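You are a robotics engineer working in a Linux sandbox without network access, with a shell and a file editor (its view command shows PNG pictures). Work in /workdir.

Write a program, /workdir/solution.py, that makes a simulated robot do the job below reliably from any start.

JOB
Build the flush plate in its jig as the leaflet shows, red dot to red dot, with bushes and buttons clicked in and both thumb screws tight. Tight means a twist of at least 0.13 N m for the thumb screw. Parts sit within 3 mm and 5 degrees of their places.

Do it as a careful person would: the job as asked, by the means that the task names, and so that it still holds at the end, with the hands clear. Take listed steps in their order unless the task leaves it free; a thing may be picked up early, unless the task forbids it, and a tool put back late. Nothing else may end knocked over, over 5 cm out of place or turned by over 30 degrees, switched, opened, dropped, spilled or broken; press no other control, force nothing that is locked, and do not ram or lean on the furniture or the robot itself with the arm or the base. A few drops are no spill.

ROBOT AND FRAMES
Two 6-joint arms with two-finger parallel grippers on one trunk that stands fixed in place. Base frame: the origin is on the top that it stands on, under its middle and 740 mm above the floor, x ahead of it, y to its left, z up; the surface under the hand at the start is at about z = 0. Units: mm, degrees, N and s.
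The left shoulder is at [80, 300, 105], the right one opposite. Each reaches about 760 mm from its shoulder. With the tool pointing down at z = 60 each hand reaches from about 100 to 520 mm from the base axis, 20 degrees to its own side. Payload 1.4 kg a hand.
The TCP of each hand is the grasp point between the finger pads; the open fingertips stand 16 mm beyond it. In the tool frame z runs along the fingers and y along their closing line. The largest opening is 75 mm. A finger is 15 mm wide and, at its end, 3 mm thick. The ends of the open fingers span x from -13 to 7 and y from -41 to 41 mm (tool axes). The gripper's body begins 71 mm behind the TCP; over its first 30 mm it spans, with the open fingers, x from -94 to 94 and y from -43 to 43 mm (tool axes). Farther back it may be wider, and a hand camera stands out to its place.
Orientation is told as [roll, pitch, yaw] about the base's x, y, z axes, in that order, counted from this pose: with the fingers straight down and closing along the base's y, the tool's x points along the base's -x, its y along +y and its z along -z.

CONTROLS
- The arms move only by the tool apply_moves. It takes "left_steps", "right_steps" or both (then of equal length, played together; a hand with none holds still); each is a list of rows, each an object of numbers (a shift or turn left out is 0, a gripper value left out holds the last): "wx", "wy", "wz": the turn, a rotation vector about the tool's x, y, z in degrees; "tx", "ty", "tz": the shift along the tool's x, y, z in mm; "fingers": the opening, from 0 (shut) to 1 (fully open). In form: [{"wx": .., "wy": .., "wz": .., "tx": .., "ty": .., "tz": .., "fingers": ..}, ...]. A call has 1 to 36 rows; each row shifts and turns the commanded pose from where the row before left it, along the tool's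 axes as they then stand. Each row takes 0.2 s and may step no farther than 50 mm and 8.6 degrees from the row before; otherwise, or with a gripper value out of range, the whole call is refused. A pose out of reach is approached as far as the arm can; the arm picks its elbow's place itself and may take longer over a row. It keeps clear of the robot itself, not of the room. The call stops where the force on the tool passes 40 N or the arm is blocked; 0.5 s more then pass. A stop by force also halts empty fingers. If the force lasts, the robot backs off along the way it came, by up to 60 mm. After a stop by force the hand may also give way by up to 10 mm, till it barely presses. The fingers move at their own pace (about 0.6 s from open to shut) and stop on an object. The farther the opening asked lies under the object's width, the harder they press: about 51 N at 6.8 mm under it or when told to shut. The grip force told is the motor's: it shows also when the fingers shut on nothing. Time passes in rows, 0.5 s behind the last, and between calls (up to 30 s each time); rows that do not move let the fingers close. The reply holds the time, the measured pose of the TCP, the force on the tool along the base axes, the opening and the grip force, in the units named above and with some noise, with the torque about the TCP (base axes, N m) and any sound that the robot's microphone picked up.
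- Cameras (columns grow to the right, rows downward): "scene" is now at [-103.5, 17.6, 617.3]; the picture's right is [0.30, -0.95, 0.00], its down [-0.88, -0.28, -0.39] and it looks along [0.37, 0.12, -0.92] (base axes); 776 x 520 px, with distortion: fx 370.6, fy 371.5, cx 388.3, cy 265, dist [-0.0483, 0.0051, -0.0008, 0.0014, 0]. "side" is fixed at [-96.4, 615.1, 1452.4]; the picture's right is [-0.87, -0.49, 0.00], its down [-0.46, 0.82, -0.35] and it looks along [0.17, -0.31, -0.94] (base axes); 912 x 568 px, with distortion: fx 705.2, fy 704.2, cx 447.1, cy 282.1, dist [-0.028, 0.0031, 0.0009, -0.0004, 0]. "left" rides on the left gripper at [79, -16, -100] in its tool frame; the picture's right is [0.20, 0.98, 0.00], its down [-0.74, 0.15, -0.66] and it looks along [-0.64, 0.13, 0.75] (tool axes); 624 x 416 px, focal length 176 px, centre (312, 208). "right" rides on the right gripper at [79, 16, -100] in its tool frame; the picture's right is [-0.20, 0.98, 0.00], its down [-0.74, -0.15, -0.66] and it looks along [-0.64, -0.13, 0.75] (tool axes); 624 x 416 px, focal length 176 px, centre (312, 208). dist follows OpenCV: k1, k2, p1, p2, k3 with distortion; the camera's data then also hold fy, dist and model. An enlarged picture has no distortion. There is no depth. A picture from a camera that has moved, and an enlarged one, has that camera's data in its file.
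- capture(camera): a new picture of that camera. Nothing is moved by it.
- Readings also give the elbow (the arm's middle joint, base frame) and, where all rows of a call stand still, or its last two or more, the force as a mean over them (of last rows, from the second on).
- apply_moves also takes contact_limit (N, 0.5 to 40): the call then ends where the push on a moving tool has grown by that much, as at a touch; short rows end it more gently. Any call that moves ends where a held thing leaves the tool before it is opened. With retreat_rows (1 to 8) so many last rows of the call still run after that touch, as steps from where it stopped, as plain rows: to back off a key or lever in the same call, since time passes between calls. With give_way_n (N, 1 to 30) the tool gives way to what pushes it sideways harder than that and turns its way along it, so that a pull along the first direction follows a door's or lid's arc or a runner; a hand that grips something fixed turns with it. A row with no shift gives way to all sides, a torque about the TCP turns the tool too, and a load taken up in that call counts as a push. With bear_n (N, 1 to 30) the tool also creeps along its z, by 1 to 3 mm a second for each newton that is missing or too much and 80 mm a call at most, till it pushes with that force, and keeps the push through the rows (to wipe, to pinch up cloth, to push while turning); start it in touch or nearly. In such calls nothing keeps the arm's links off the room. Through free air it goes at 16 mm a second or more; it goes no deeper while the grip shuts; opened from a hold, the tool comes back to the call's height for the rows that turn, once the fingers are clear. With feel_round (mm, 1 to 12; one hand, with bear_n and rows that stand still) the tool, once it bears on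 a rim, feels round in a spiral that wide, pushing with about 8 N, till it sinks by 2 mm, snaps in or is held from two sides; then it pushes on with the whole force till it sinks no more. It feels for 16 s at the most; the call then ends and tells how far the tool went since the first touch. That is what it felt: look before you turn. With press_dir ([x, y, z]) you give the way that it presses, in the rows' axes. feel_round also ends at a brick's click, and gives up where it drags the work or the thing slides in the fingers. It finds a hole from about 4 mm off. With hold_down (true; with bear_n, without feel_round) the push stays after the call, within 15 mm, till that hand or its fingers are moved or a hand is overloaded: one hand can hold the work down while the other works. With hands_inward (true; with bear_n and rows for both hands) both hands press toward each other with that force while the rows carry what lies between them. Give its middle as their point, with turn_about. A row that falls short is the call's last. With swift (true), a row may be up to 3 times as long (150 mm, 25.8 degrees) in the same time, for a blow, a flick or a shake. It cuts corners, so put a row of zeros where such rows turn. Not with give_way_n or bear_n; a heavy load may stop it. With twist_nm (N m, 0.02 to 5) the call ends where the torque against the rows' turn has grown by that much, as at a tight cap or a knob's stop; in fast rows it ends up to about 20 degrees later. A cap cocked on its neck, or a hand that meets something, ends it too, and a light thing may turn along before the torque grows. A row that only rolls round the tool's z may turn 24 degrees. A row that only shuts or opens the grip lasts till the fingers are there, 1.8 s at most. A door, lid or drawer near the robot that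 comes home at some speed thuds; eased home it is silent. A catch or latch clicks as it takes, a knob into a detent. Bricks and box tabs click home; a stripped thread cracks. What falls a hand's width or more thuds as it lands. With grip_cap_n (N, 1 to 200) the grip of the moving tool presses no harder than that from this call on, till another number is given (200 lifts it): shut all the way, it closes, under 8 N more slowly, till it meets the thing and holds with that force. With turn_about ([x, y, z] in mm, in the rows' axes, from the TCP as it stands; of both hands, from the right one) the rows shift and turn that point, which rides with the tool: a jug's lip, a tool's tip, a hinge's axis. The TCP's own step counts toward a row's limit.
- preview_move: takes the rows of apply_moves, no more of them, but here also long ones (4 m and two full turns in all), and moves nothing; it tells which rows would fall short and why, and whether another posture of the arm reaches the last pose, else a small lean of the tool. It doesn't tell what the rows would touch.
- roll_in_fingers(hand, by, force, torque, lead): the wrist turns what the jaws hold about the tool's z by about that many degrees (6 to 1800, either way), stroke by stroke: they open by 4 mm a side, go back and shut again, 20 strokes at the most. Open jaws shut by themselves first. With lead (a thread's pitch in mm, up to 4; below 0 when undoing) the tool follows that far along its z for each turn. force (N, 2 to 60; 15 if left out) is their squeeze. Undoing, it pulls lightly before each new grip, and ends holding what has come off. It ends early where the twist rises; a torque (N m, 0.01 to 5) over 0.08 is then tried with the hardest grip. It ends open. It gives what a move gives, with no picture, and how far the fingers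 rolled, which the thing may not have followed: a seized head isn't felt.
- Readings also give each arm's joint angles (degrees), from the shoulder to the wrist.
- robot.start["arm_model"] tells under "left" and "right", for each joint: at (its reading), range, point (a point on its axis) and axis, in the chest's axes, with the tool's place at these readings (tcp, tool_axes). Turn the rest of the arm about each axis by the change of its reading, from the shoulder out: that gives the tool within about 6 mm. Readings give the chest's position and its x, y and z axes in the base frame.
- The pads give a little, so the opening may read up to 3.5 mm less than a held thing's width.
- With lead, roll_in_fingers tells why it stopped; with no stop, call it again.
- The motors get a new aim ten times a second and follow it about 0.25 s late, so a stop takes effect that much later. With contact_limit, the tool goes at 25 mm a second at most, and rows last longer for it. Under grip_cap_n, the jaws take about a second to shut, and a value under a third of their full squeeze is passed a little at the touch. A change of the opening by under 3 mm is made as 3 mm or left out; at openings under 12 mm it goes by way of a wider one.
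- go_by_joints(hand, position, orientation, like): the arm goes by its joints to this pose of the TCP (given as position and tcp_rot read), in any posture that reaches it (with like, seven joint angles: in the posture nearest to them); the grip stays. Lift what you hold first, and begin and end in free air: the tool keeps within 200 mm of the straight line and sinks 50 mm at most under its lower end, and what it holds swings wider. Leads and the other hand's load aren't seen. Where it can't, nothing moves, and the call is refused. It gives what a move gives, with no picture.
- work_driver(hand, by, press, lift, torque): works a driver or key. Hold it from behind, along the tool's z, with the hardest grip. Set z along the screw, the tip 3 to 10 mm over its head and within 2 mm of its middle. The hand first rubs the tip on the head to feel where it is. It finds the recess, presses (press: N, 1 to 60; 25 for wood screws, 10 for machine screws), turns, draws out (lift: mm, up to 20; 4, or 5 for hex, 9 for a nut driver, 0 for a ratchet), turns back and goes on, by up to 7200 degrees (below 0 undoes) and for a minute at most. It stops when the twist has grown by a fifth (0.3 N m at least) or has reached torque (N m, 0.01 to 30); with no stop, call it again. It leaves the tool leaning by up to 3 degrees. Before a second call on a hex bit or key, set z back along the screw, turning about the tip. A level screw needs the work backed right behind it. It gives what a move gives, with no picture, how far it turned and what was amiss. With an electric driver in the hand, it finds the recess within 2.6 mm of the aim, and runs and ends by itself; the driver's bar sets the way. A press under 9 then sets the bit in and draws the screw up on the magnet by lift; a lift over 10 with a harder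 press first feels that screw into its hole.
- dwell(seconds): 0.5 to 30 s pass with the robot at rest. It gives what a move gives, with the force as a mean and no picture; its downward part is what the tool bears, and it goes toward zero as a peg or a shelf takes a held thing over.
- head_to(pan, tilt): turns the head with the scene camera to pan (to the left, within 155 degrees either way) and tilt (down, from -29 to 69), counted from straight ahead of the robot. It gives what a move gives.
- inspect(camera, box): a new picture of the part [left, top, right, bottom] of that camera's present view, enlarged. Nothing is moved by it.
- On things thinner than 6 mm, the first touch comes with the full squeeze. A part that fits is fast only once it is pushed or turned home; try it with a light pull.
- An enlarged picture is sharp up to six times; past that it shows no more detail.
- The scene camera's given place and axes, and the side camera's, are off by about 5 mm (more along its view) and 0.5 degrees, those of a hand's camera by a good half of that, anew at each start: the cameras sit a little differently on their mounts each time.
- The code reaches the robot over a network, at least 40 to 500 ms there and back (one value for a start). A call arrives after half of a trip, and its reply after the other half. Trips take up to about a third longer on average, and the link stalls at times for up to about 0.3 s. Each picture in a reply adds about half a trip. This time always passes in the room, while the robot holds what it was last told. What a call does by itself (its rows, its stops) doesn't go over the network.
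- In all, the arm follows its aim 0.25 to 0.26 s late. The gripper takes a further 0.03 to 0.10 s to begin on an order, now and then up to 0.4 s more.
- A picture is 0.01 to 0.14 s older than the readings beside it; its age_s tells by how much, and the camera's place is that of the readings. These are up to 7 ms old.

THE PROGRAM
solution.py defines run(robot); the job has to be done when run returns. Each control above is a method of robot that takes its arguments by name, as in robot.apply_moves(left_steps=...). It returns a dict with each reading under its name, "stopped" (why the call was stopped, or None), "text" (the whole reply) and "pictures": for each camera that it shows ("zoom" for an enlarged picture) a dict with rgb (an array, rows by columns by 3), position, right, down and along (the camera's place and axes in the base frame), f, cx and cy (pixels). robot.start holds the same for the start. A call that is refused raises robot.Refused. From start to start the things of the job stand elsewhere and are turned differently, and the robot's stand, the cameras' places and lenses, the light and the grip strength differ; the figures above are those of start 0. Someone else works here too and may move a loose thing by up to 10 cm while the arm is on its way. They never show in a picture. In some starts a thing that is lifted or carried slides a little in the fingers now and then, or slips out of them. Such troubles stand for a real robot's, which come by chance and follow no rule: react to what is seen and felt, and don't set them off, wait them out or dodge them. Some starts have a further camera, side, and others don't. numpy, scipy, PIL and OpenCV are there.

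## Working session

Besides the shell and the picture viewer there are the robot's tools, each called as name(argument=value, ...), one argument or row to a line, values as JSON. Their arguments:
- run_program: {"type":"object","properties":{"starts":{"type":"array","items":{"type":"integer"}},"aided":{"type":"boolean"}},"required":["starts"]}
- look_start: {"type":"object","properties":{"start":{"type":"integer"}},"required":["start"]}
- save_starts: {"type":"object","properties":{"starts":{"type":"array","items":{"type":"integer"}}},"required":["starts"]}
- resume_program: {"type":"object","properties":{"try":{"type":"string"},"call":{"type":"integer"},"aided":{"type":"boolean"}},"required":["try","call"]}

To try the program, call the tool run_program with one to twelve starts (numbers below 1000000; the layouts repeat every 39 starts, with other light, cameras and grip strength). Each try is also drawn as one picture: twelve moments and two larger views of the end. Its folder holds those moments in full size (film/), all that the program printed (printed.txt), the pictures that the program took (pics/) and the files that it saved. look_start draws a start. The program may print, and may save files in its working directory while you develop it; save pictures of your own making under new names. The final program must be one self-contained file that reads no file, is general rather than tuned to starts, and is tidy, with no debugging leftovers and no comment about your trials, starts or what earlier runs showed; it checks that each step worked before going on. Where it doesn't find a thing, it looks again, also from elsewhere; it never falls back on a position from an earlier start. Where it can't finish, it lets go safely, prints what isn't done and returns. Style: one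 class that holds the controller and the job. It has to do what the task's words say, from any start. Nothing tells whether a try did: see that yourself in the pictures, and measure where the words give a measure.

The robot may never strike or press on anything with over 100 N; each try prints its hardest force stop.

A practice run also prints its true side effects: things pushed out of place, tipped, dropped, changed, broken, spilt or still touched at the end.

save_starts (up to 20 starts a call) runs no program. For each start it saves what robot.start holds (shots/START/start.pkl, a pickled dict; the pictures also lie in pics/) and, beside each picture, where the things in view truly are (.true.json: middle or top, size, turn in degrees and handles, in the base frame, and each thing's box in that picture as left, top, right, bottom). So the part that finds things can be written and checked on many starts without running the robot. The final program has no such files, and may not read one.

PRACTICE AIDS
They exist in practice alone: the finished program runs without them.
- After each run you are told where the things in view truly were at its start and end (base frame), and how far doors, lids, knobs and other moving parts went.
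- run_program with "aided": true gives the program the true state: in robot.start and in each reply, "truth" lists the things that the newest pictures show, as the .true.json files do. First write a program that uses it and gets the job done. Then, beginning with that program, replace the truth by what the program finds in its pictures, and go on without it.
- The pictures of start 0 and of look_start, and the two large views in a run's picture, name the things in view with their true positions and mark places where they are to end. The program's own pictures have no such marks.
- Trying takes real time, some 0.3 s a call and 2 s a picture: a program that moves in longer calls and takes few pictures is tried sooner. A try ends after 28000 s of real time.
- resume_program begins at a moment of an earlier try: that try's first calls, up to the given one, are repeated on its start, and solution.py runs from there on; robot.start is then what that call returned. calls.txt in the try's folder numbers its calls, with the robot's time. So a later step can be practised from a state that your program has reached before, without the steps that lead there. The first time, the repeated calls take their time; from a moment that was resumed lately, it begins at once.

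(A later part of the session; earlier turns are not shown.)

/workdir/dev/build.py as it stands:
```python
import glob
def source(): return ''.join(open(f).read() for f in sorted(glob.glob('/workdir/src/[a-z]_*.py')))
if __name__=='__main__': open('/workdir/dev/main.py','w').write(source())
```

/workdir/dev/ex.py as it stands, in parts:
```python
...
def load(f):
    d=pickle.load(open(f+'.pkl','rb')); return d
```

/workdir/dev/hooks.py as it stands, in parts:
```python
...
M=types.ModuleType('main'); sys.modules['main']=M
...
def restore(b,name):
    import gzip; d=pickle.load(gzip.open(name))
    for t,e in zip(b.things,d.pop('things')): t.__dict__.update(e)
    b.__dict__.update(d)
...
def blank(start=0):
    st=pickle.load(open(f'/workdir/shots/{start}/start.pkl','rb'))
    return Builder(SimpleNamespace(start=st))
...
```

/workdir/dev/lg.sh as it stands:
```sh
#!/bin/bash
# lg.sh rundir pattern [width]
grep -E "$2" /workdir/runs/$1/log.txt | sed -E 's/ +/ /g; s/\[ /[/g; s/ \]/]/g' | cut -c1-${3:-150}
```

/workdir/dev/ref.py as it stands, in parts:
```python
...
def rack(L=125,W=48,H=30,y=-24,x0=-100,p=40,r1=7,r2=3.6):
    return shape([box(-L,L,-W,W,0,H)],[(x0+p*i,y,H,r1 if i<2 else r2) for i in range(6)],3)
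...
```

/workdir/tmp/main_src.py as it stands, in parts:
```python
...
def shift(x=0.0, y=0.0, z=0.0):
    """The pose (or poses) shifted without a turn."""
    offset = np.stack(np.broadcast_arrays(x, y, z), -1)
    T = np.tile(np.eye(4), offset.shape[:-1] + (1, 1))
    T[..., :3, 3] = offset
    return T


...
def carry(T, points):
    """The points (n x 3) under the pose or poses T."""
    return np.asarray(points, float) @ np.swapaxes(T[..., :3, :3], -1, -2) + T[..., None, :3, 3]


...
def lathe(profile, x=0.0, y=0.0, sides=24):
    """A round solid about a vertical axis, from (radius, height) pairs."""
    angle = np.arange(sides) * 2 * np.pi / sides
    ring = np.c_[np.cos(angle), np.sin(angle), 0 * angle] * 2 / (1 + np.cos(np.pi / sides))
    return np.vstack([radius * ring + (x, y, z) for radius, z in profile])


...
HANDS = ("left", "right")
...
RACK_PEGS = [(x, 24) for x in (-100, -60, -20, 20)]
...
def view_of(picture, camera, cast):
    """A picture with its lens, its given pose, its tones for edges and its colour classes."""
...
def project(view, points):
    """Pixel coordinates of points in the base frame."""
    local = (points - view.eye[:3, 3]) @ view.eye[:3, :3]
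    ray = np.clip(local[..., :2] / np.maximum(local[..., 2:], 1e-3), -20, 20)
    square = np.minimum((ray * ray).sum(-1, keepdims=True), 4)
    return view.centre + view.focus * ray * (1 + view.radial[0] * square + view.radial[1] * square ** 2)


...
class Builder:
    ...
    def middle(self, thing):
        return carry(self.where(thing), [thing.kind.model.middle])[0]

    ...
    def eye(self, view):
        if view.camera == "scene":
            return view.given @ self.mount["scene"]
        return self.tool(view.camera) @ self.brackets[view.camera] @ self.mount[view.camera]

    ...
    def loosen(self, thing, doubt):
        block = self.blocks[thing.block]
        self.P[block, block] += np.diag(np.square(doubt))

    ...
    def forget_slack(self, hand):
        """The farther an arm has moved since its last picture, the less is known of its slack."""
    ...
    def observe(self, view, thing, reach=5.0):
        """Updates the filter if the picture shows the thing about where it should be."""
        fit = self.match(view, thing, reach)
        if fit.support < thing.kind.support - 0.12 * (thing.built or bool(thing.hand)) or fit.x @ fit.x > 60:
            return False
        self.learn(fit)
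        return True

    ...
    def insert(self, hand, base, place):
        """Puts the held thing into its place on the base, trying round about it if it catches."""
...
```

```bash
cd /workdir; dev/lg.sh 029_start0 "STEP|PLAN|SINK|DONE|SETBACK|TRUTH|spring" 170 | head -70
```

```text
[306 435.1] STEP 6 rocker
[306 435.1] PLAN rocker [58.1 -165.4 4.2] tilt 1.9 yaw -69.8 right cost 11.6 rise 6 w 38 q [64. -1. 139. 58. 14. -41.] tilt 21 via [137.1 -22.3 4.5] tilt 0.0 yaw -60.0
[311 442.7] PLAN rocker [54.8 -159.3 4.6] tilt 1.2 yaw -69.5 right cost 9.8 rise 6 w 38 q [65. 0. 137. 58. 15. -42.] tilt 21 via [122.9 -22.3 4.5] tilt 0.0 yaw -120.0
[328 463.3] PLAN rocker [122.9 -22.3 4.5] tilt 0.0 yaw -120.0 right cost 3.9 rise 6 w 12 q [76. 9. 119. 37. -4. -15.] tilt 15 
[341 479.1] TRUTH rocker est-true [-0.8 0.8 -1.3] true tilt 2 est] tilt 0.5 yaw -90.3
[343 481.3] TRUTH rocker est-true [-1.5 0.3 -1.] true tilt 2 est] tilt 0.3 yaw -90.5
[346 485.5] SINK rocker True from [-0.1 0.8 10.] to [-0.3 0.4 -0.4] early 0.0
[351 489.0] DONE rocker False [-0.3 0.7 0.3] tilt 0.7 yaw -0.0
[351 489.0] STEP 7 spring
[351 489.0] PLAN spring [298.3 -35.3 29.8] tilt 0.2 yaw -89.9 left cost 0.7 rise 6 w 14 q [-55. 27. 84. 54. -1. -5.] tilt 15 
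[355 500.0] see l spring NO sup 0.29 seen 0.84 chi 11.7 d [14.6 -3. -2.1 -0.4 -1.2 -0.] [298.3 -35.3 29.8] tilt 0.2 yaw -89.9
[356 500.0] recognise 356 [360. 116.] bush -> None spring:0.64(0.54,0) spring:0.62(0.49,0) spring:0.59(0.54,0)
[357 500.0] recognise 357 [306. -64.] bush -> None spring:0.57(0.64,1) spring:0.45(0.53,0) bush:0.45(0.52,-1)
[358 500.0] recognise 358 [300. -114.] bush -> None spring:0.49(0.31,1) spring:0.42(0.29,0) bush:0.41(0.27,1)
[359 500.0] recognise 359 [228. -314.] bush -> screw [207.2 -336.9 11.1] tilt 92.3 yaw -88.5 spring:0.53(0.23,0) spring:0.53(0.24,0) spring:0.53(0.24,0)
[360 500.0] recognise 360 [210. -282.] bush -> None spring:0.53(0.24,0) spring:0.52(0.22,0) spring:0.52(0.24,0)
[362 500.0] PLAN spring [298.4 -75.3 30.] tilt 0.2 yaw -89.9 left cost 0.4 rise 6 w 14 q [-58. 35. 72. 58. -1. -2.] tilt 15 
[365 509.9] see l spring NO sup 0.35 seen 0.87 chi 15.1 d [15.2 -4. -2.5 -0.3 -1. -0.] [298.4 -75.3 30.] tilt 0.2 yaw -89.9
[366 509.9] recognise 366 [310. -56.] bush -> None spring:0.58(0.68,1) bush:0.51(0.64,1) bush:0.50(0.65,1)
[367 509.9] recognise 367 [304. -104.] bush -> None spring:0.52(0.62,1) spring:0.46(0.50,0) bush:0.45(0.54,0)
[368 509.9] recognise 368 [300. -154.] bush -> None spring:0.53(0.35,1) spring:0.49(0.33,0) spring:0.45(0.33,0)
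[369 509.9] recognise 369 [230. -308.] bush -> screw [208. -334.5 11.1] tilt 93.3 yaw -87.7 bush:0.55(0.22,0) screw:0.52(0.38,0) spring:0.52(0.26,0)
[371 509.9] recognise 371 [210. -268.] bush -> None spring:0.47(0.22,0) spring:0.42(0.22,0) screw:0.18(0.23,0)
[371 509.9] PLAN spring [298.4 -115.3 30.1] tilt 0.2 yaw -89.9 left cost 0.7 rise 6 w 14 q [-61. 36. 72. 51. 6. 15.] tilt 23 
[374 518.7] see l spring OK sup 0.37 seen 0.86 chi 13.8 d [15.3 -2.4 -2.1 0.8 -1.3 -0.] [296.6 -130.9 29.8] tilt 2.0 yaw -89.9
[376 521.3] see l spring OK sup 0.61 seen 0.78 chi 8.0 d [-0.2 0.7 -5.6 -0.1 0.1 0.1] [297. -131.3 29.8] tilt 2.3 yaw -89.9
[381 528.5] see l spring held OK sup 0.65 seen 0.58 chi 25.8 d [-0.1 2.6 1. 0.8 -0.9 -0.] [298.9 -128.9 71.7] tilt 3.0 yaw -90.6
[384 532.3] see l spring held OK sup 0.76 seen 0.58 chi 6.4 d [-0.5 -0.1 0.1 -1.1 -0. -0.3] [278.9 188.2 59.1] tilt 1.2 yaw -1.0
[384 532.3] TRUTH spring est-true [7.9 9.4 -8.9] true tilt 1 est 1] tilt 1.2 yaw -1.0
[386 534.7] see l spring held OK sup 0.71 seen 0.57 chi 4.1 d [-0.3 -0.4 0.4 0.2 -0.1 0.7] [277.5 190.1 43.2] tilt 0.1 yaw 0.6
[386 534.7] TRUTH spring est-true [6.6 10. -8.8] true tilt 1 est .2] tilt 0.1 yaw 0.6
[392 542.2] SINK spring True from [0.5 -0.3 17.2] to [-0.1 -0.9 -1.7] early 0.0
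[397 545.8] see l spring NO sup 0.24 seen 0.86 chi 2.9 d [0.8 0.8 -1.7 3.1 1.2 0.3] [278. 189.3 22.] tilt 0.1 yaw -90.5
[398 545.8] see l spring NO sup 0.22 seen 0.84 chi 0.5 d [-0.1 0.5 -3. 0.5 2.3 -2.9] [278. 189.3 22.] tilt 0.1 yaw -90.5
[398 545.8] SETBACK the spring is not in its place
[404 549.9] recognise 404 [242. 352.] bush -> None spring:0.60(0.25,0) spring:0.59(0.25,0) spring:0.58(0.23,0)
[406 549.9] PLAN spring [298.5 -155.3 30.2] tilt 0.2 yaw -89.9 left cost 1.1 rise 6 w 14 q [-51. 44. 65. 63. -21. 113.] tilt 23 
[409 557.0] see l spring NO sup 0.25 seen 1.00 chi 12.3 d [16.8 6.6 0.3 2.6 -0.6 -0.] [298.5 -155.3 30.2] tilt 0.2 yaw -89.9
[410 557.0] recognise 410 [284. -4.] bush -> screw [285. -47.1 45.9] tilt 2.3 yaw 13.8 bush:0.50(0.56,1) screw:0.49(0.51,1) spring:0.48(0.62,1)
[411 557.0] recognise 411 [284. -58.] bush -> screw [296.1 -91. 56.9] tilt 89.8 yaw -177.4 spring:0.53(0.65,1) bush:0.49(0.58,1) bush:0.48(0.58,-1)
[413 557.0] recognise 413 [314. 34.] bush -> None spring:0.51(0.41,0) spring:0.46(0.41,0) spring:0.45(0.41,0)
[414 557.0] recognise 414 [312. -2.] bush -> None spring:0.47(0.22,0) bush:0.46(0.20,0) spring:0.42(0.21,1)
[415 557.0] recognise 415 [508. -126.] bush -> None spring:0.38(0.30,0) spring:0.38(0.32,1) bush:0.36(0.27,0)
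[416 557.0] recognise 416 [204. -276.] bush -> None spring:0.49(0.24,0) spring:0.47(0.24,0) spring:0.43(0.24,0)
[421 571.3] recognise 421 [386. 338.] bush -> None spring:0.49(0.21,0) spring:0.48(0.21,0) spring:0.44(0.21,0)
[422 571.3] recognise 422 [386. 288.] bush -> None spring:0.44(0.27,0) spring:0.41(0.26,0) spring:0.36(0.27,0)
[425 571.3] recognise 425 [214. -44.] bush -> None spring:0.56(0.23,0) spring:0.55(0.23,0) spring:0.45(0.22,0)
[427 571.3] recognise 427 [356. 14.] bush -> None spring:0.53(0.25,0) spring:0.51(0.25,0) bush:0.39(0.22,0)
[428 571.3] recognise 428 [380. 16.] bush -> None spring:0.54(0.25,0) spring:0.50(0.25,0) bush:0.40(0.22,0)
[431 579.8] recognise 431 [326. -50.] bush -> screw [281.4 -46.5 57.1] tilt 89.4 yaw 78.7 spring:0.58(0.65,1) spring:0.52(0.20,0) bush:0.49(0.56,1)
[432 579.8] recognise 432 [322. -180.] bush -> screw [284.3 -154.2 57.1] tilt 90.0 yaw -118.2 spring:0.51(0.63,1) screw:0.50(0.51,0) screw:0.49(0.50,0)
[433 579.8] recognise 433 [324. -94.] bush -> screw [284.4 -74.7 57.1] tilt 90.2 yaw -108.7 spring:0.55(0.62,1) bush:0.47(0.53,1) bush:0.47(0.54,-1)
[434 579.8] recognise 434 [384. 28.] bush -> None spring:0.56(0.25,0) spring:0.55(0.25,0) bush:0.55(0.21,0)
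[437 586.6] recognise 437 [322. -170.] bush -> screw [284.1 -154. 57.1] tilt 90.2 yaw -106.5 spring:0.61(0.67,1) bush:0.51(0.57,-1) bush:0.50(0.55,1)
[438 586.6] recognise 438 [326. -40.] bush -> screw [282.3 -35.1 57.] tilt 89.0 yaw -88.5 spring:0.53(0.68,1) screw:0.51(0.55,0) screw:0.51(0.55,0)
[439 586.6] recognise 439 [326. -84.] bush -> screw [282.2 -74.5 57.] tilt 88.4 yaw -93.6 spring:0.59(0.66,1) bush:0.51(0.57,1) bush:0.50(0.58,-1)
[450 602.5] recognise 450 [318. -174.] bush -> screw [282. -153.3 57.1] tilt 90.9 yaw -112.1 bush:0.51(0.58,-1) spring:0.51(0.67,1) screw:0.50(0.51,0)
[451 602.5] recognise 451 [388. 332.] bush -> None spring:0.49(0.22,0) spring:0.49(0.22,0) spring:0.45(0.22,0)
[452 602.5] recognise 452 [386. 298.] bush -> None spring:0.43(0.26,0) spring:0.41(0.25,0) spring:0.37(0.26,0)
[453 602.5] recognise 453 [212. 34.] bush -> None spring:0.52(0.25,0) spring:0.52(0.25,0) bush:0.46(0.21,0)
[455 602.5] recognise 455 [212. 52.] bush -> None spring:0.51(0.25,0) spring:0.51(0.25,0) spring:0.49(0.21,0)
[457 602.5] recognise 457 [216. -30.] bush -> None spring:0.57(0.23,0) spring:0.53(0.23,0) spring:0.45(0.23,0)
[460 610.5] recognise 460 [322. -180.] bush -> screw [279.2 -165. 57.1] tilt 90.0 yaw 62.0 spring:0.53(0.62,1) spring:0.49(0.56,1) screw:0.48(0.49,0)
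[461 610.5] recognise 461 [324. -50.] bush -> screw [280.6 -46.2 57.] tilt 89.1 yaw 78.0 spring:0.52(0.61,1) spring:0.51(0.20,0) spring:0.50(0.65,1)
[462 610.5] recognise 462 [326. -94.] bush -> screw [280.5 -86.1 57.1] tilt 90.1 yaw 71.7 bush:0.50(0.54,0) spring:0.49(0.63,1) spring:0.49(0.58,1)
[463 610.5] recognise 463 [384. 16.] bush -> None spring:0.58(0.25,0) spring:0.56(0.25,0) bush:0.55(0.21,0)
[464 610.5] recognise 464 [386. 336.] bush -> None spring:0.51(0.22,0) spring:0.50(0.21,0) spring:0.46(0.22,0)
[467 618.6] recognise 467 [322. -170.] bush -> screw [280.2 -165.3 57.1] tilt 89.2 yaw 75.3 spring:0.65(0.63,1) spring:0.60(0.66,1) bush:0.50(0.57,0)
[468 618.6] recognise 468 [324. -84.] bush -> screw [281.4 -86.7 57.] tilt 91.5 yaw 86.2 spring:0.61(0.65,1) spring:0.56(0.64,1) bush:0.50(0.56,1)
[469 618.6] recognise 469 [326. -40.] bush -> screw [282.3 -35.4 57.1] tilt 88.8 yaw -88.4 spring:0.57(0.67,1) spring:0.51(0.25,0) spring:0.50(0.66,1)
```

```bash
cd /workdir; cat dev/mont.py; python dev/mont.py out 3 0.8 runs/029_start0/o/{0354,0355,0374,0376,0381,0384,0386,0397,0343}.jpg; python - <<'E'
import json
for t in json.load(open('/workdir/shots/0/pics/000_scene.true.json'))['things']: print(t['name'],t.get('size'))
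E
```

```text
import sys,cv2,numpy as np
out,cols,scale=sys.argv[1],int(sys.argv[2]),float(sys.argv[3])
ims=[]
for f in sys.argv[4:]:
    im=cv2.imread(f)
    if im is None: print('missing',f); continue
    if not ims: H,W=int(im.shape[0]*scale),int(im.shape[1]*scale)
    k=min(W/im.shape[1],H/im.shape[0]); r=cv2.resize(im,None,fx=k,fy=k,interpolation=cv2.INTER_AREA if k<1 else cv2.INTER_CUBIC)[:H,:W]
    im=np.zeros((H,W,3),np.uint8); im[:r.shape[0],:r.shape[1]]=r
    cv2.putText(im,f.split('/')[-1][:-4],(3,13),0,.45,(0,255,255),1); ims.append(im)
while len(ims)%cols: ims.append(ims[0]*0)
cv2.imwrite('/workdir/v/'+out+'.png',np.vstack([np.hstack(ims[i:i+cols]) for i in range(0,len(ims),cols)]))
back frame [260.0, 100.0, 32.0]
face plate [270.0, 110.0, 14.0]
blue push rod [14.0, 14.0, 35.0]
rocker [38.0, 24.0, 9.0]
green push rod [14.0, 14.0, 35.0]
rocker [38.0, 24.0, 9.0]
spring [14.0, 14.0, 31.0]
spring [14.0, 14.0, 31.0]
spring [14.0, 14.0, 31.0]
spring [14.0, 14.0, 31.0]
guide bush [18.0, 18.0, 18.0]
thumb screw [22.0, 22.0, 30.0]
large button [109.0, 59.0, 16.0]
guide bush [18.0, 18.0, 18.0]
thumb screw [22.0, 22.0, 30.0]
small button [75.0, 59.0, 16.0]
```

View /workdir/v/out.png

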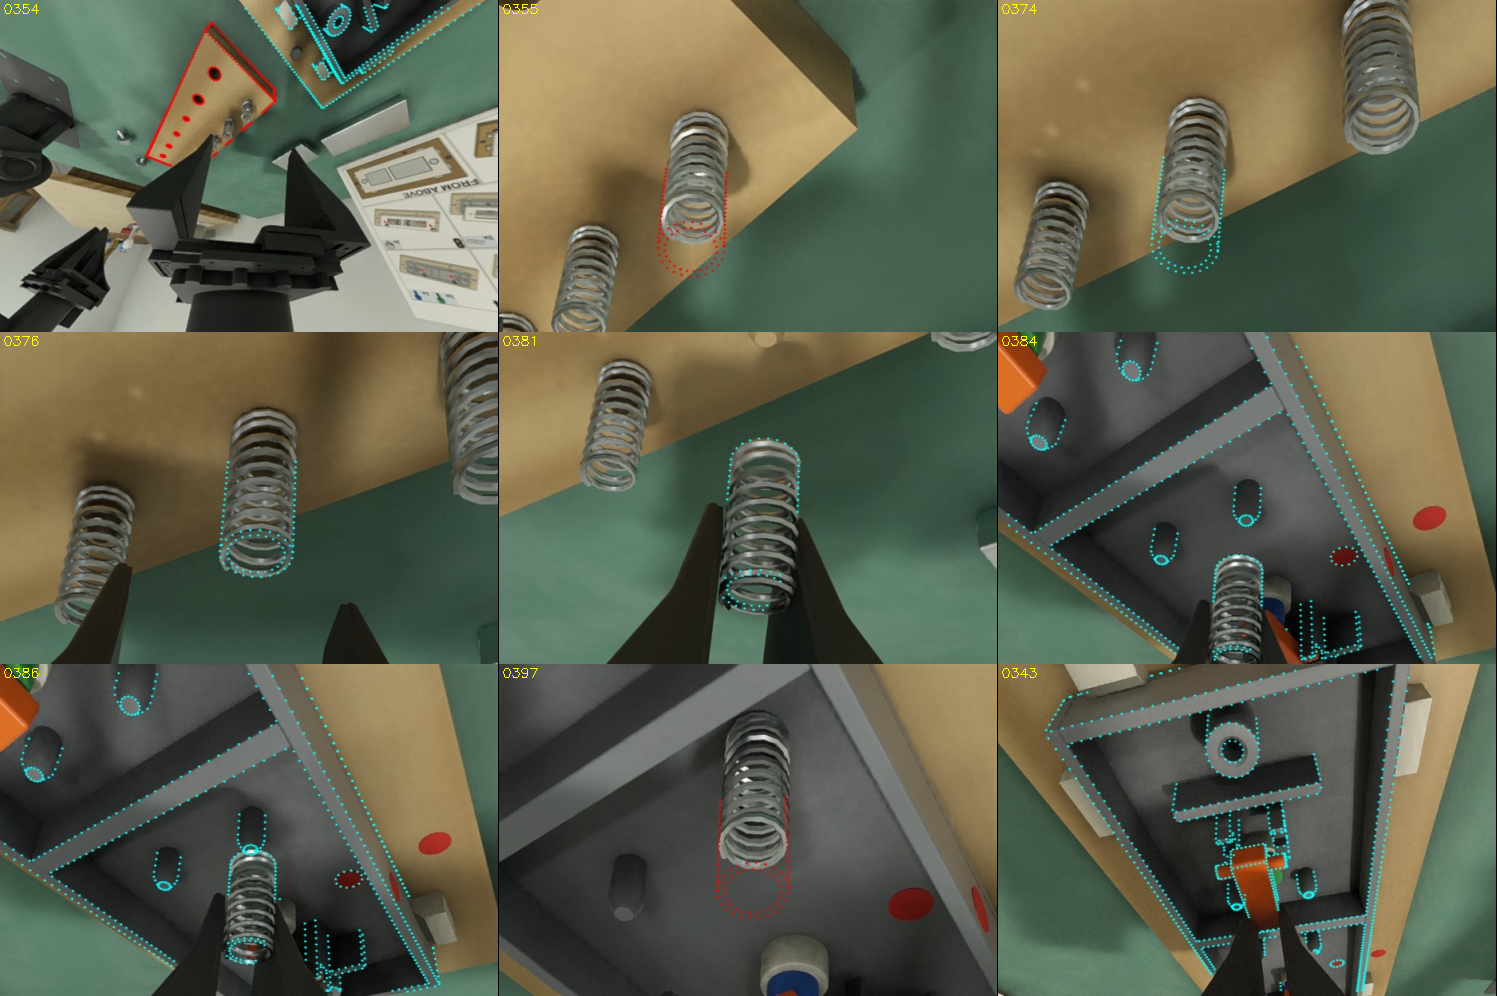

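```bash
cd /workdir; sed -n '/^\[ 371/,/^\[ 398/p' runs/029_start0/log.txt | sed -E 's/ +/ /g; s/\[ /[/g; s/ \]/]/g' | cut -c1-190 | head -40; grep -h "rack" runs/0{13,22,24,28,29}_start0/log.txt | grep see | sed -E 's/ +/ /g; s/\[ /[/g; s/ \]/]/g' | cut -c1-150 | awk 'NR%3==1' | head -24
```

```text
[371 509.9] recognise 371 [210. -268.] bush -> None spring:0.47(0.22,0) spring:0.42(0.22,0) screw:0.18(0.23,0)
[371 509.9] PLAN spring [298.4 -115.3 30.1] tilt 0.2 yaw -89.9 left cost 0.7 rise 6 w 14 q [-61. 36. 72. 51. 6. 15.] tilt 23 
[372 509.9] apply l 5 f=75 -> [299.6 -109.9 120.1] F [-2.1 4.6 -1.5] w 75.0 0.0 
[373 518.7] see l jig OK sup 0.88 seen 0.90 chi 0.8 d [2.4 -1. -0.6 -0. -0.4 0.1] [296.4 175. 0.4] tilt 0.1 yaw -90.5
[373 518.7] see l rack OK sup 0.71 seen 0.95 chi 24.7 d [-1.2 0.5 0.5 0.1 -0.1 -0.3] [263.5 -144.4 1.] tilt 0.3 yaw -90.6
[373 518.7] see l frame OK sup 0.93 seen 0.69 chi 4.7 d [0.4 -0.2 -0.5 -0. 0. 0.] [295.9 175. 18.] tilt 0.1 yaw -90.6
[374 518.7] see l spring OK sup 0.37 seen 0.86 chi 13.8 d [15.3 -2.4 -2.1 0.8 -1.3 -0.] [296.6 -130.9 29.8] tilt 2.0 yaw -89.9
[375 518.7] apply l 5 f=38 -> [296.4 -127. 82.5] F [2.2 -1.7 2.] w 39.0 0.1 
[376 521.3] see l spring OK sup 0.61 seen 0.78 chi 8.0 d [-0.2 0.7 -5.6 -0.1 0.1 0.1] [297. -131.3 29.8] tilt 2.3 yaw -89.9
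[377 521.3] apply l 1 -> [296.7 -124.9 77.2] F [1. -2.8 0.] w 39.0 0.0 
[378 522.5] apply l 4 {'contact_limit': 12} -> [297.8 -124.2 62.5] F [1.1 -1. 1.4] w 39.0 0.1 
[379 524.1] apply l 1 {'grip_cap_n': 20} f=0 -> [298.9 -123.4 59.9] F [2. -4.9 1.7] w 12.8 16.9 
[380 526.6] apply l 6 -> [297.5 -122.4 101.9] F [0.2 1.2 -0.6] w 12.8 16.5 
[381 528.5] see l spring held OK sup 0.65 seen 0.58 chi 25.8 d [-0.1 2.6 1. 0.8 -0.9 -0.] [298.9 -128.9 71.7] tilt 3.0 yaw -90.6
[382 528.5] apply l 14 -> [272.9 185.7 93.] F [1.6 -3.2 1.3] w 12.4 18.8 
[383 532.3] see l jig OK sup 0.90 seen 0.53 chi 0.4 d [0.6 -1.2 -0.3 -0.2 -0.2 0.1] [296.3 175.2 0.4] tilt 0.1 yaw -90.5
[383 532.3] see l rack NO sup 0.00 seen 0.00 chi 0.0 d [0. 0. 0. 0. 0. 0.] [263.5 -144.3 1.1] tilt 0.3 yaw -90.6
[383 532.3] see l frame OK sup 0.77 seen 0.80 chi 3.0 d [0.9 0.1 0.3 -0.2 -0.1 -0.] [295.9 175.1 18.] tilt 0.1 yaw -90.5
[384 532.3] see l frame OK sup 0.77 seen 0.73 chi 0.4 d [0.3 -0.1 0.1 -0.1 -0.1 0.1] [295.9 175.1 18.] tilt 0.1 yaw -90.5
[384 532.3] see l spring held OK sup 0.76 seen 0.58 chi 6.4 d [-0.5 -0.1 0.1 -1.1 -0. -0.3] [278.9 188.2 59.1] tilt 1.2 yaw -1.0
[384 532.3] TRUTH spring est-true [7.9 9.4 -8.9] true tilt 1 est 1] tilt 1.2 yaw -1.0
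[385 532.3] apply l 4 -> [271.5 186.7 76.6] F [1.8 -0.3 1.3] w 12.4 18.8 
[386 534.7] see l frame OK sup 0.75 seen 0.76 chi 2.1 d [0.8 -0.9 -0.1 -0. -0. -0.1] [295.9 175.1 18.] tilt 0.1 yaw -90.5
[386 534.7] see l spring held OK sup 0.71 seen 0.57 chi 4.1 d [-0.3 -0.4 0.4 0.2 -0.1 0.7] [277.5 190.1 43.2] tilt 0.1 yaw 0.6
[386 534.7] TRUTH spring est-true [6.6 10. -8.8] true tilt 1 est .2] tilt 0.1 yaw 0.6
[387 534.7] apply l 1 -> [271.8 187.1 71.4] F [0.4 0. 0.5] w 12.4 18.6 
[388 535.9] apply l 1 -> [270.4 186.5 71.6] F [-1.9 1.6 -1.8] w 12.4 18.7 
[389 536.8] apply l 1 -> [272.5 185.6 72.6] F [0.1 -0.1 -2.4] w 12.4 18.3 
[390 537.7] apply l 4 -> [271.4 185.9 65.8] F [-0.5 0.4 0.7] w 12.4 18.8 
[391 539.2] apply l 4 -> [272. 184.9 59.4] F [-0.8 -0.3 1.3] w 12.4 18.2 
[392 540.7] apply l 4 -> [272. 184.9 53.7] F [0.7 0. 0.8] w 12.4 19.1 
[392 542.2] SINK spring True from [0.5 -0.3 17.2] to [-0.1 -0.9 -1.7] early 0.0
[393 542.2] apply l 1 -> [271.9 184.7 53.8] F [1.2 -0.2 1.] w 12.4 18.8 
[394 543.1] apply l 1 f=22 -> [271.7 184.9 53.3] F [0.4 -0.1 1.2] w 22.5 0.1 
[395 544.2] apply l 5 -> [270.9 186. 99.5] F [-0.6 0.6 -2.1] w 22.5 0.1 
[396 545.8] see l jig OK sup 0.91 seen 0.61 chi 0.2 d [-0.5 -0.2 -0.1 -0.1 0. 0.] [296.3 175.2 0.4] tilt 0.1 yaw -90.5
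[396 545.8] see l rack NO sup 0.00 seen 0.00 chi 0.0 d [0. 0. 0. 0. 0. 0.] [263.5 -144.2 1.1] tilt 0.3 yaw -90.6
[396 545.8] see l frame OK sup 0.77 seen 0.79 chi 1.5 d [0.5 0.1 0.1 -0. -0.1 -0.] [295.9 175.1 18.] tilt 0.1 yaw -90.5
[397 545.8] see l spring NO sup 0.24 seen 0.86 chi 2.9 d [0.8 0.8 -1.7 3.1 1.2 0.3] [278. 189.3 22.] tilt 0.1 yaw -90.5
[398 545.8] see l spring NO sup 0.22 seen 0.84 chi 0.5 d [-0.1 0.5 -3. 0.5 2.3 -2.9] [278. 189.3 22.] tilt 0.1 yaw -90.5
[4 1.5] see s rack OK sup 0.95 seen 1.00 chi 1.4 d [2.5 0.5 1.1 0.1 -0.3 -0.] [274.5 -135.4 0.1] tilt 0.2 yaw -89.9
[14 27.5] see s rack OK sup 0.94 seen 0.96 chi 1.2 d [-0.4 -0.3 0.6 0. -0. -0.] [267.4 -138.6 0.6] tilt 0.3 yaw -89.8
[29 53.0] see l rack OK sup 0.86 seen 0.87 chi 7.8 d [0.1 1.3 -1.5 0.3 0.4 0.3] [267.5 -139.6 0.8] tilt 0.3 yaw -89.9
[35 67.7] see l rack NO sup 0.00 seen 0.00 chi 0.0 d [0. 0. 0. 0. 0. 0.] [267.5 -139.1 0.8] tilt 0.2 yaw -89.8
[47 88.1] see r rack OK sup 0.92 seen 0.90 chi 9.4 d [0.5 -1. -0.8 -0.1 0.3 -0.1] [265.8 -142. 0.9] tilt 0.2 yaw -90.2
[115 157.2] see l rack OK sup 0.77 seen 0.49 chi 0.4 d [-0.1 0.2 -0.4 0. 0. 0.] [265.7 -141.9 0.9] tilt 0.2 yaw -90.2
[151 197.3] see r rack NO sup 0.00 seen 0.00 chi 0.0 d [0. 0. 0. 0. 0. 0.] [265.1 -142.8 0.8] tilt 0.2 yaw -90.3
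[129 178.6] see r rack NO sup 0.00 seen 0.00 chi 0.0 d [0. 0. 0. 0. 0. 0.] [265.1 -142.6 0.9] tilt 0.2 yaw -90.3
[158 211.3] see r rack OK sup 0.96 seen 0.94 chi 5.8 d [0.1 0.2 1.4 -0. -0.3 0.1] [264.6 -143.2 1.] tilt 0.3 yaw -90.4
[188 253.2] see l rack OK sup 0.93 seen 1.00 chi 0.1 d [0. 0.1 -0.1 -0. 0. 0.] [264.6 -142.7 0.9] tilt 0.2 yaw -90.3
[215 289.9] see r rack OK sup 0.97 seen 0.84 chi 0.1 d [0.1 -0. 0. -0. -0. -0.] [264.2 -143.2 0.9] tilt 0.3 yaw -90.4
[223 305.6] see l rack OK sup 0.46 seen 0.76 chi 7.4 d [0.4 -1. -0.7 -0.8 -0.1 -0.] [264.1 -143.3 0.9] tilt 0.2 yaw -90.4
[237 321.6] see l rack NO sup 0.00 seen 0.00 chi 0.0 d [0. 0. 0. 0. 0. 0.] [264.2 -143.3 0.8] tilt 0.2 yaw -90.4
[251 353.0] see l rack NO sup 0.00 seen 0.00 chi 0.0 d [0. 0. 0. 0. 0. 0.] [263.9 -143.8 0.8] tilt 0.2 yaw -90.4
[261 371.1] see s rack OK sup 0.91 seen 0.96 chi 6.8 d [1.2 0.7 1.1 0. -0. 0.] [264.1 -143.8 0.9] tilt 0.2 yaw -90.4
[277 394.4] see r rack OK sup 0.60 seen 1.00 chi 2.1 d [-0.1 0.6 -0.2 -0.1 -0. 0.1] [263.9 -144.2 1.] tilt 0.2 yaw -90.5
[305 434.6] see l rack NO sup 0.00 seen 0.00 chi 0.0 d [0. 0. 0. 0. 0. 0.] [263.9 -144.2 0.9] tilt 0.2 yaw -90.5
[316 452.8] see l rack OK sup 0.48 seen 0.73 chi 2.2 d [-0.1 -0.4 -0.3 -0.5 -0. -0.] [263.8 -144.3 1.] tilt 0.2 yaw -90.5
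[338 479.5] see r rack NO sup 0.43 seen 0.61 chi 2.6 d [1. -0.4 0.2 0. -0. -0.] [263.6 -144.5 0.9] tilt 0.2 yaw -90.5
[309 442.7] see r rack NO sup 0.43 seen 0.57 chi 6.2 d [0.2 -1.3 -1. -0. 0.1 -0.1] [263.8 -144.2 0.9] tilt 0.2 yaw -90.5
[330 467.0] see r rack OK sup 0.92 seen 0.91 chi 52.3 d [-3.2 -0.3 0.7 -0.1 0. -0.3] [263.5 -144.5 1.] tilt 0.2 yaw -90.6
[354 500.0] see l rack NO sup 0.87 seen 0.80 chi 63.8 d [-2. 0.6 -0.6 -0.1 -0.2 -0.3] [263.4 -144.5 1.] tilt 0.2 yaw -90.6
[383 532.3] see l rack NO sup 0.00 seen 0.00 chi 0.0 d [0. 0. 0. 0. 0. 0.] [263.5 -144.3 1.1] tilt 0.3 yaw -90.6
[408 557.0] see l rack OK sup 0.91 seen 0.78 chi 8.3 d [1.5 1.3 5.2 0.1 -1.1 -0.6] [263.5 -144.3 1.1] tilt 0.3 yaw -90.6
```

```bash
cd /workdir; ls runs/029_start0/pics | head -5; ls runs/029_start0/pics | sed -n '60,100p' | tr '\n' ' '
```

```text
354_zoom.json
354_zoom.png
357_right.json
357_right.png
358_zoom.json
417_zoom.png 418_zoom.json 418_zoom.png 419_zoom.json 419_zoom.png 420_zoom.json 420_zoom.png 421_zoom.json 421_zoom.png 422_zoom.json 422_zoom.png 424_left.json 424_left.png 425_zoom.json 425_zoom.png 427_zoom.json 427_zoom.png 432_zoom.json 432_zoom.png 435_left.json 435_left.png 436_zoom.json 436_zoom.png 438_zoom.json 438_zoom.png 448_left.json 448_left.png 449_zoom.json 449_zoom.png 450_zoom.json 450_zoom.png 454_left.json 454_left.png 455_zoom.json 455_zoom.png 456_zoom.json 456_zoom.png 457_zoom.json 457_zoom.png 458_zoom.json 458_zoom.png 
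```

```bash
cd /workdir; ls runs/029_start0/pics/*.png | sed 's/.*\///' | head -34 | tr '\n' ' '; dev/lg.sh 029_start0 "see|recog" 30 | awk '{print $1}' | uniq | head -34 | tr '\n' ' '
```

```text
354_zoom.png 357_right.png 358_zoom.png 359_zoom.png 361_right.png 362_zoom.png 364_zoom.png 370_zoom.png 372_right.png 379_right.png 380_zoom.png 382_zoom.png 387_zoom.png 390_right.png 391_zoom.png 393_zoom.png 400_right.png 401_zoom.png 404_left.png 405_zoom.png 406_zoom.png 407_zoom.png 408_zoom.png 409_zoom.png 411_zoom.png 412_zoom.png 413_zoom.png 415_left.png 416_zoom.png 417_zoom.png 418_zoom.png 419_zoom.png 420_zoom.png 421_zoom.png [309 [310 [311 [313 [314 [316 [321 [323 [330 [331 [333 [338 [340 [341 [343 [350 [351 [354 [355 [356 [357 [358 [359 [360 [361 [362 [364 [365 [366 [367 [368 [369 [370 [371 
```

```bash
cd /workdir; head -3 runs/029_start0/calls.txt | cut -c1-150; sed -n '304,312p' runs/029_start0/calls.txt | cut -c1-150; python dev/mont.py out 2 1.2 runs/029_start0/pics/{426,431}_zoom.png runs/029_start0/pics/{424,447}_*.png; ls runs/029_start0/pics/4[23]*.png | sed 's/.*\///' | tr '\n' ' '
```

```text
1 1.5 s head_to
2 1.6 s capture
3 2.4 s inspect
304 434.6 s apply_moves
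305 434.8 s capture
306 435.1 s inspect
307 439.1 s apply_moves
308 442.7 s apply_moves
309 442.9 s capture
310 443.3 s inspect
311 443.9 s inspect
312 445.2 s apply_moves
missing runs/029_start0/pics/426_zoom.png
missing runs/029_start0/pics/431_zoom.png
missing runs/029_start0/pics/447_*.png
420_zoom.png 421_zoom.png 422_zoom.png 424_left.png 425_zoom.png 427_zoom.png 432_zoom.png 435_left.png 436_zoom.png 438_zoom.png [ WARN:0@0.005] global loadsave.cpp:275 findDecoder imread_('runs/029_start0/pics/426_zoom.png'): can't open/read file: check file path/integrity
[ WARN:0@0.005] global loadsave.cpp:275 findDecoder imread_('runs/029_start0/pics/431_zoom.png'): can't open/read file: check file path/integrity
[ WARN:0@0.014] global loadsave.cpp:275 findDecoder imread_('runs/029_start0/pics/447_*.png'): can't open/read file: check file path/integrity
```

```bash
cd /workdir; python - <<'E'
import cv2,numpy as np
ims=[cv2.imread(f'runs/029_start0/pics/{n}_zoom.png') for n in (427,432)]
out=[cv2.resize(im[60:340,230:420],None,fx=3.2,fy=3.2,interpolation=cv2.INTER_CUBIC) for im in ims]
cv2.imwrite('v/out.png',np.hstack(out))
E
```

```text
(no output)
```

View /workdir/v/out.png

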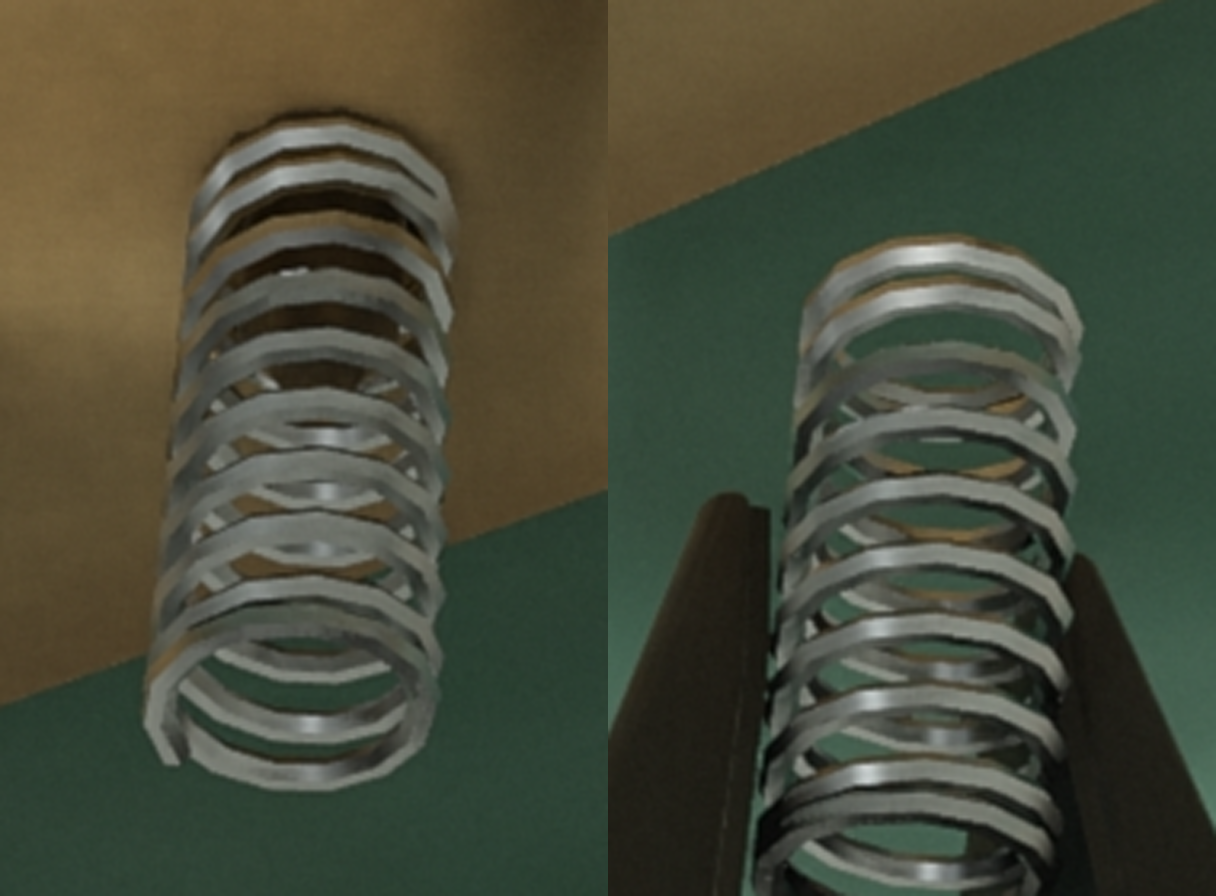

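```bash
cd /workdir; cat > dev/replay.py <<'E'
import sys; sys.path.insert(0,'/workdir/dev')
from hooks import *
import glob
def records(run):
    F=open(f'/workdir/runs/{run}/rec.pkl','rb'); out=[]
    while True:
        try: e=pickle.load(F)
        except Exception: return out
        if e[0]!='follow': out.append(e)
def pictures(run,first):
    """call number -> (reply, picture, camera)"""
    R=records(run); files=sorted(glob.glob(f'/workdir/runs/{run}/pics/*.png'),key=lambda f:int(f.split('/')[-1].split('_')[0])); js=[json.load(open(f[:-4]+'.json')) for f in files]
    out={}; reply=None; k=0
    for n,(name,kw,r) in enumerate(R,first+1):
        if 'left_position' in r and name not in('capture','inspect'): reply=r
        if name in('capture','inspect'):
            p=list(r['pictures'].values())[0]
            for j in range(k,len(js)):
                if abs(js[j]['f']-p['f'])<.2 and abs(js[j]['cx']-p['cx'])<.2 and norm(np.array(js[j]['position'])-p['position'])<.11 and norm(np.array(js[j]['along'])-p['along'])<2e-3:
                    out[n]=(reply,files[j],kw['camera'],p); k=j+1; break
    return out
def view_at(b,P,n):
    reply,f,cam,p=P[n]; b.reply=reply; p=dict(p); p['rgb']=cv2.imread(f)[:,:,::-1].copy()
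    v=M.view_of(p,cam,b.casts[cam]); v.n=n
    for h in HANDS: b.forget_slack(h)
    v.eye=b.eye(v); return v
E
cat > tmp/spr.py <<'E'
import os; os.chdir('/workdir/tmp')
import sys; sys.path.insert(0,'/workdir/dev')
from replay import *
b=blank(); restore(b,'/workdir/runs/029_start0/s6.pkl'); P=pictures('029_start0',306); print(sorted(P)[:50])
out=[]
b.loosen(b.rack,(3,3,0,0,0,1))
for wide,zoom in((354,355),(373,374),(396,397)):
    v=view_at(b,P,wide)
    for t in(b.jig,b.rack,b.frame): b.observe(v,t)
    v=view_at(b,P,zoom)
    if zoom==397:
        for k in range(2): b.observe(v,b.frame)
        T=shift(*(b.middle(b.frame)+np.array([269-295,182-179,22-34])))
    else:
        b.observe(v,b.rack); T=b.rack.T@shift(*RACK_PEGS[0 if zoom==355 else 2],30)
    v.eye=b.eye(v); k=4; im=cv2.resize(v.im,None,fx=k,fy=k,interpolation=cv2.INTER_CUBIC)
    for r,z,c in((7,0,(0,0,255)),(7,31,(0,0,255)),(6,28,(0,255,255))):
        for u in project(v,carry(T,lathe([(r,z)],sides=40))): cv2.circle(im,tuple(np.round((u+.5)*k).astype(int)),2,c,-1)
    c=np.round(project(v,carry(T,[(0,0,15)]))[0]*k).astype(int); im=cv2.copyMakeBorder(im,500,500,500,500,0); out.append(im[c[1]+10:c[1]+990,c[0]+270:c[0]+730])
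cv2.imwrite('/workdir/v/out.png',np.hstack(out))
E
python tmp/spr.py; cut -c1-150 tmp/log.txt
```

```text
[309, 310, 311, 313, 314, 316, 321, 323, 330, 331, 333, 338, 340, 341, 343, 350, 351, 354, 355, 356, 357, 358, 359, 360, 361, 362, 364, 365, 366, 367, 368, 369, 370, 371, 373, 374, 376, 381, 383, 384, 386, 396, 397, 398, 402, 403, 404, 405, 406, 408]
[   0  500.0] see l jig  OK sup 0.92 seen 0.86 chi 2.5 d [ 3.5  0.2 -1.4 -0.2 -0.8 -0.1] [296.5 175.    0.4] tilt 0.1 yaw -90.5
[   0  500.0] see l rack  OK sup 0.95 seen 0.80 chi 1.5 d [-2.8  0.5  0.5 -0.  -0.  -0.6] [ 264.1 -141.7    1. ] tilt 0.2 yaw -91.2
[   0  500.0] see l frame  OK sup 0.86 seen 1.00 chi 2.6 d [0.4 0.1 0.2 0.  0.  0.1] [296.  174.9  18. ] tilt 0.1 yaw -90.6
[   0  500.0] see l rack  OK sup 0.97 seen 0.81 chi 3.6 d [ 0.4  0.3 -0.4 -0.3  0.   0.1] [ 263.9 -141.7    1. ] tilt 0.2 yaw -91.2
[   0  518.7] see l jig  OK sup 0.89 seen 0.91 chi 0.5 d [ 1.9 -0.3 -0.3  0.  -0.4  0.1] [296.5 174.9   0.5] tilt 0.1 yaw -90.5
[   0  518.7] see l rack  OK sup 0.82 seen 0.92 chi 3.7 d [ 0.6  0.1  1.3  0.1 -0.2  0.1] [ 264.  -141.8    1. ] tilt 0.2 yaw -91.2
[   0  518.7] see l frame  OK sup 0.94 seen 0.69 chi 1.0 d [ 0.2  0.1 -0.1  0.   0.   0. ] [296.1 174.8  18. ] tilt 0.1 yaw -90.6
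[   0  518.7] see l rack  OK sup 0.74 seen 0.60 chi 0.0 d [-0.1 -0.1 -0.1 -0.   0.  -0. ] [ 264.  -141.7    1. ] tilt 0.2 yaw -91.2
[   0  545.8] see l jig  OK sup 0.94 seen 0.46 chi 0.8 d [ 0.6 -2.3 -0.6 -0.4 -0.2  0. ] [296.5 174.9   0.5] tilt 0.1 yaw -90.5
[   0  545.8] see l rack  NO sup 0.00 seen 0.00 chi 0.0 d [0. 0. 0. 0. 0. 0.] [ 264.  -141.7    1. ] tilt 0.2 yaw -91.2
[   0  545.8] see l frame  OK sup 0.76 seen 0.80 chi 2.5 d [ 0.9  0.1  0.2 -0.1 -0.  -0. ] [296.  174.8  18. ] tilt 0.1 yaw -90.6
[   0  545.8] see l frame  OK sup 0.69 seen 0.73 chi 0.4 d [ 0.1  0.  -0.1  0.1  0.   0. ] [296.1 174.8  18. ] tilt 0.1 yaw -90.6
[   0  545.8] see l frame  OK sup 0.69 seen 0.73 chi 0.1 d [-0. -0. -0.  0.  0.  0.] [296.1 174.8  18. ] tilt 0.1 yaw -90.6
```

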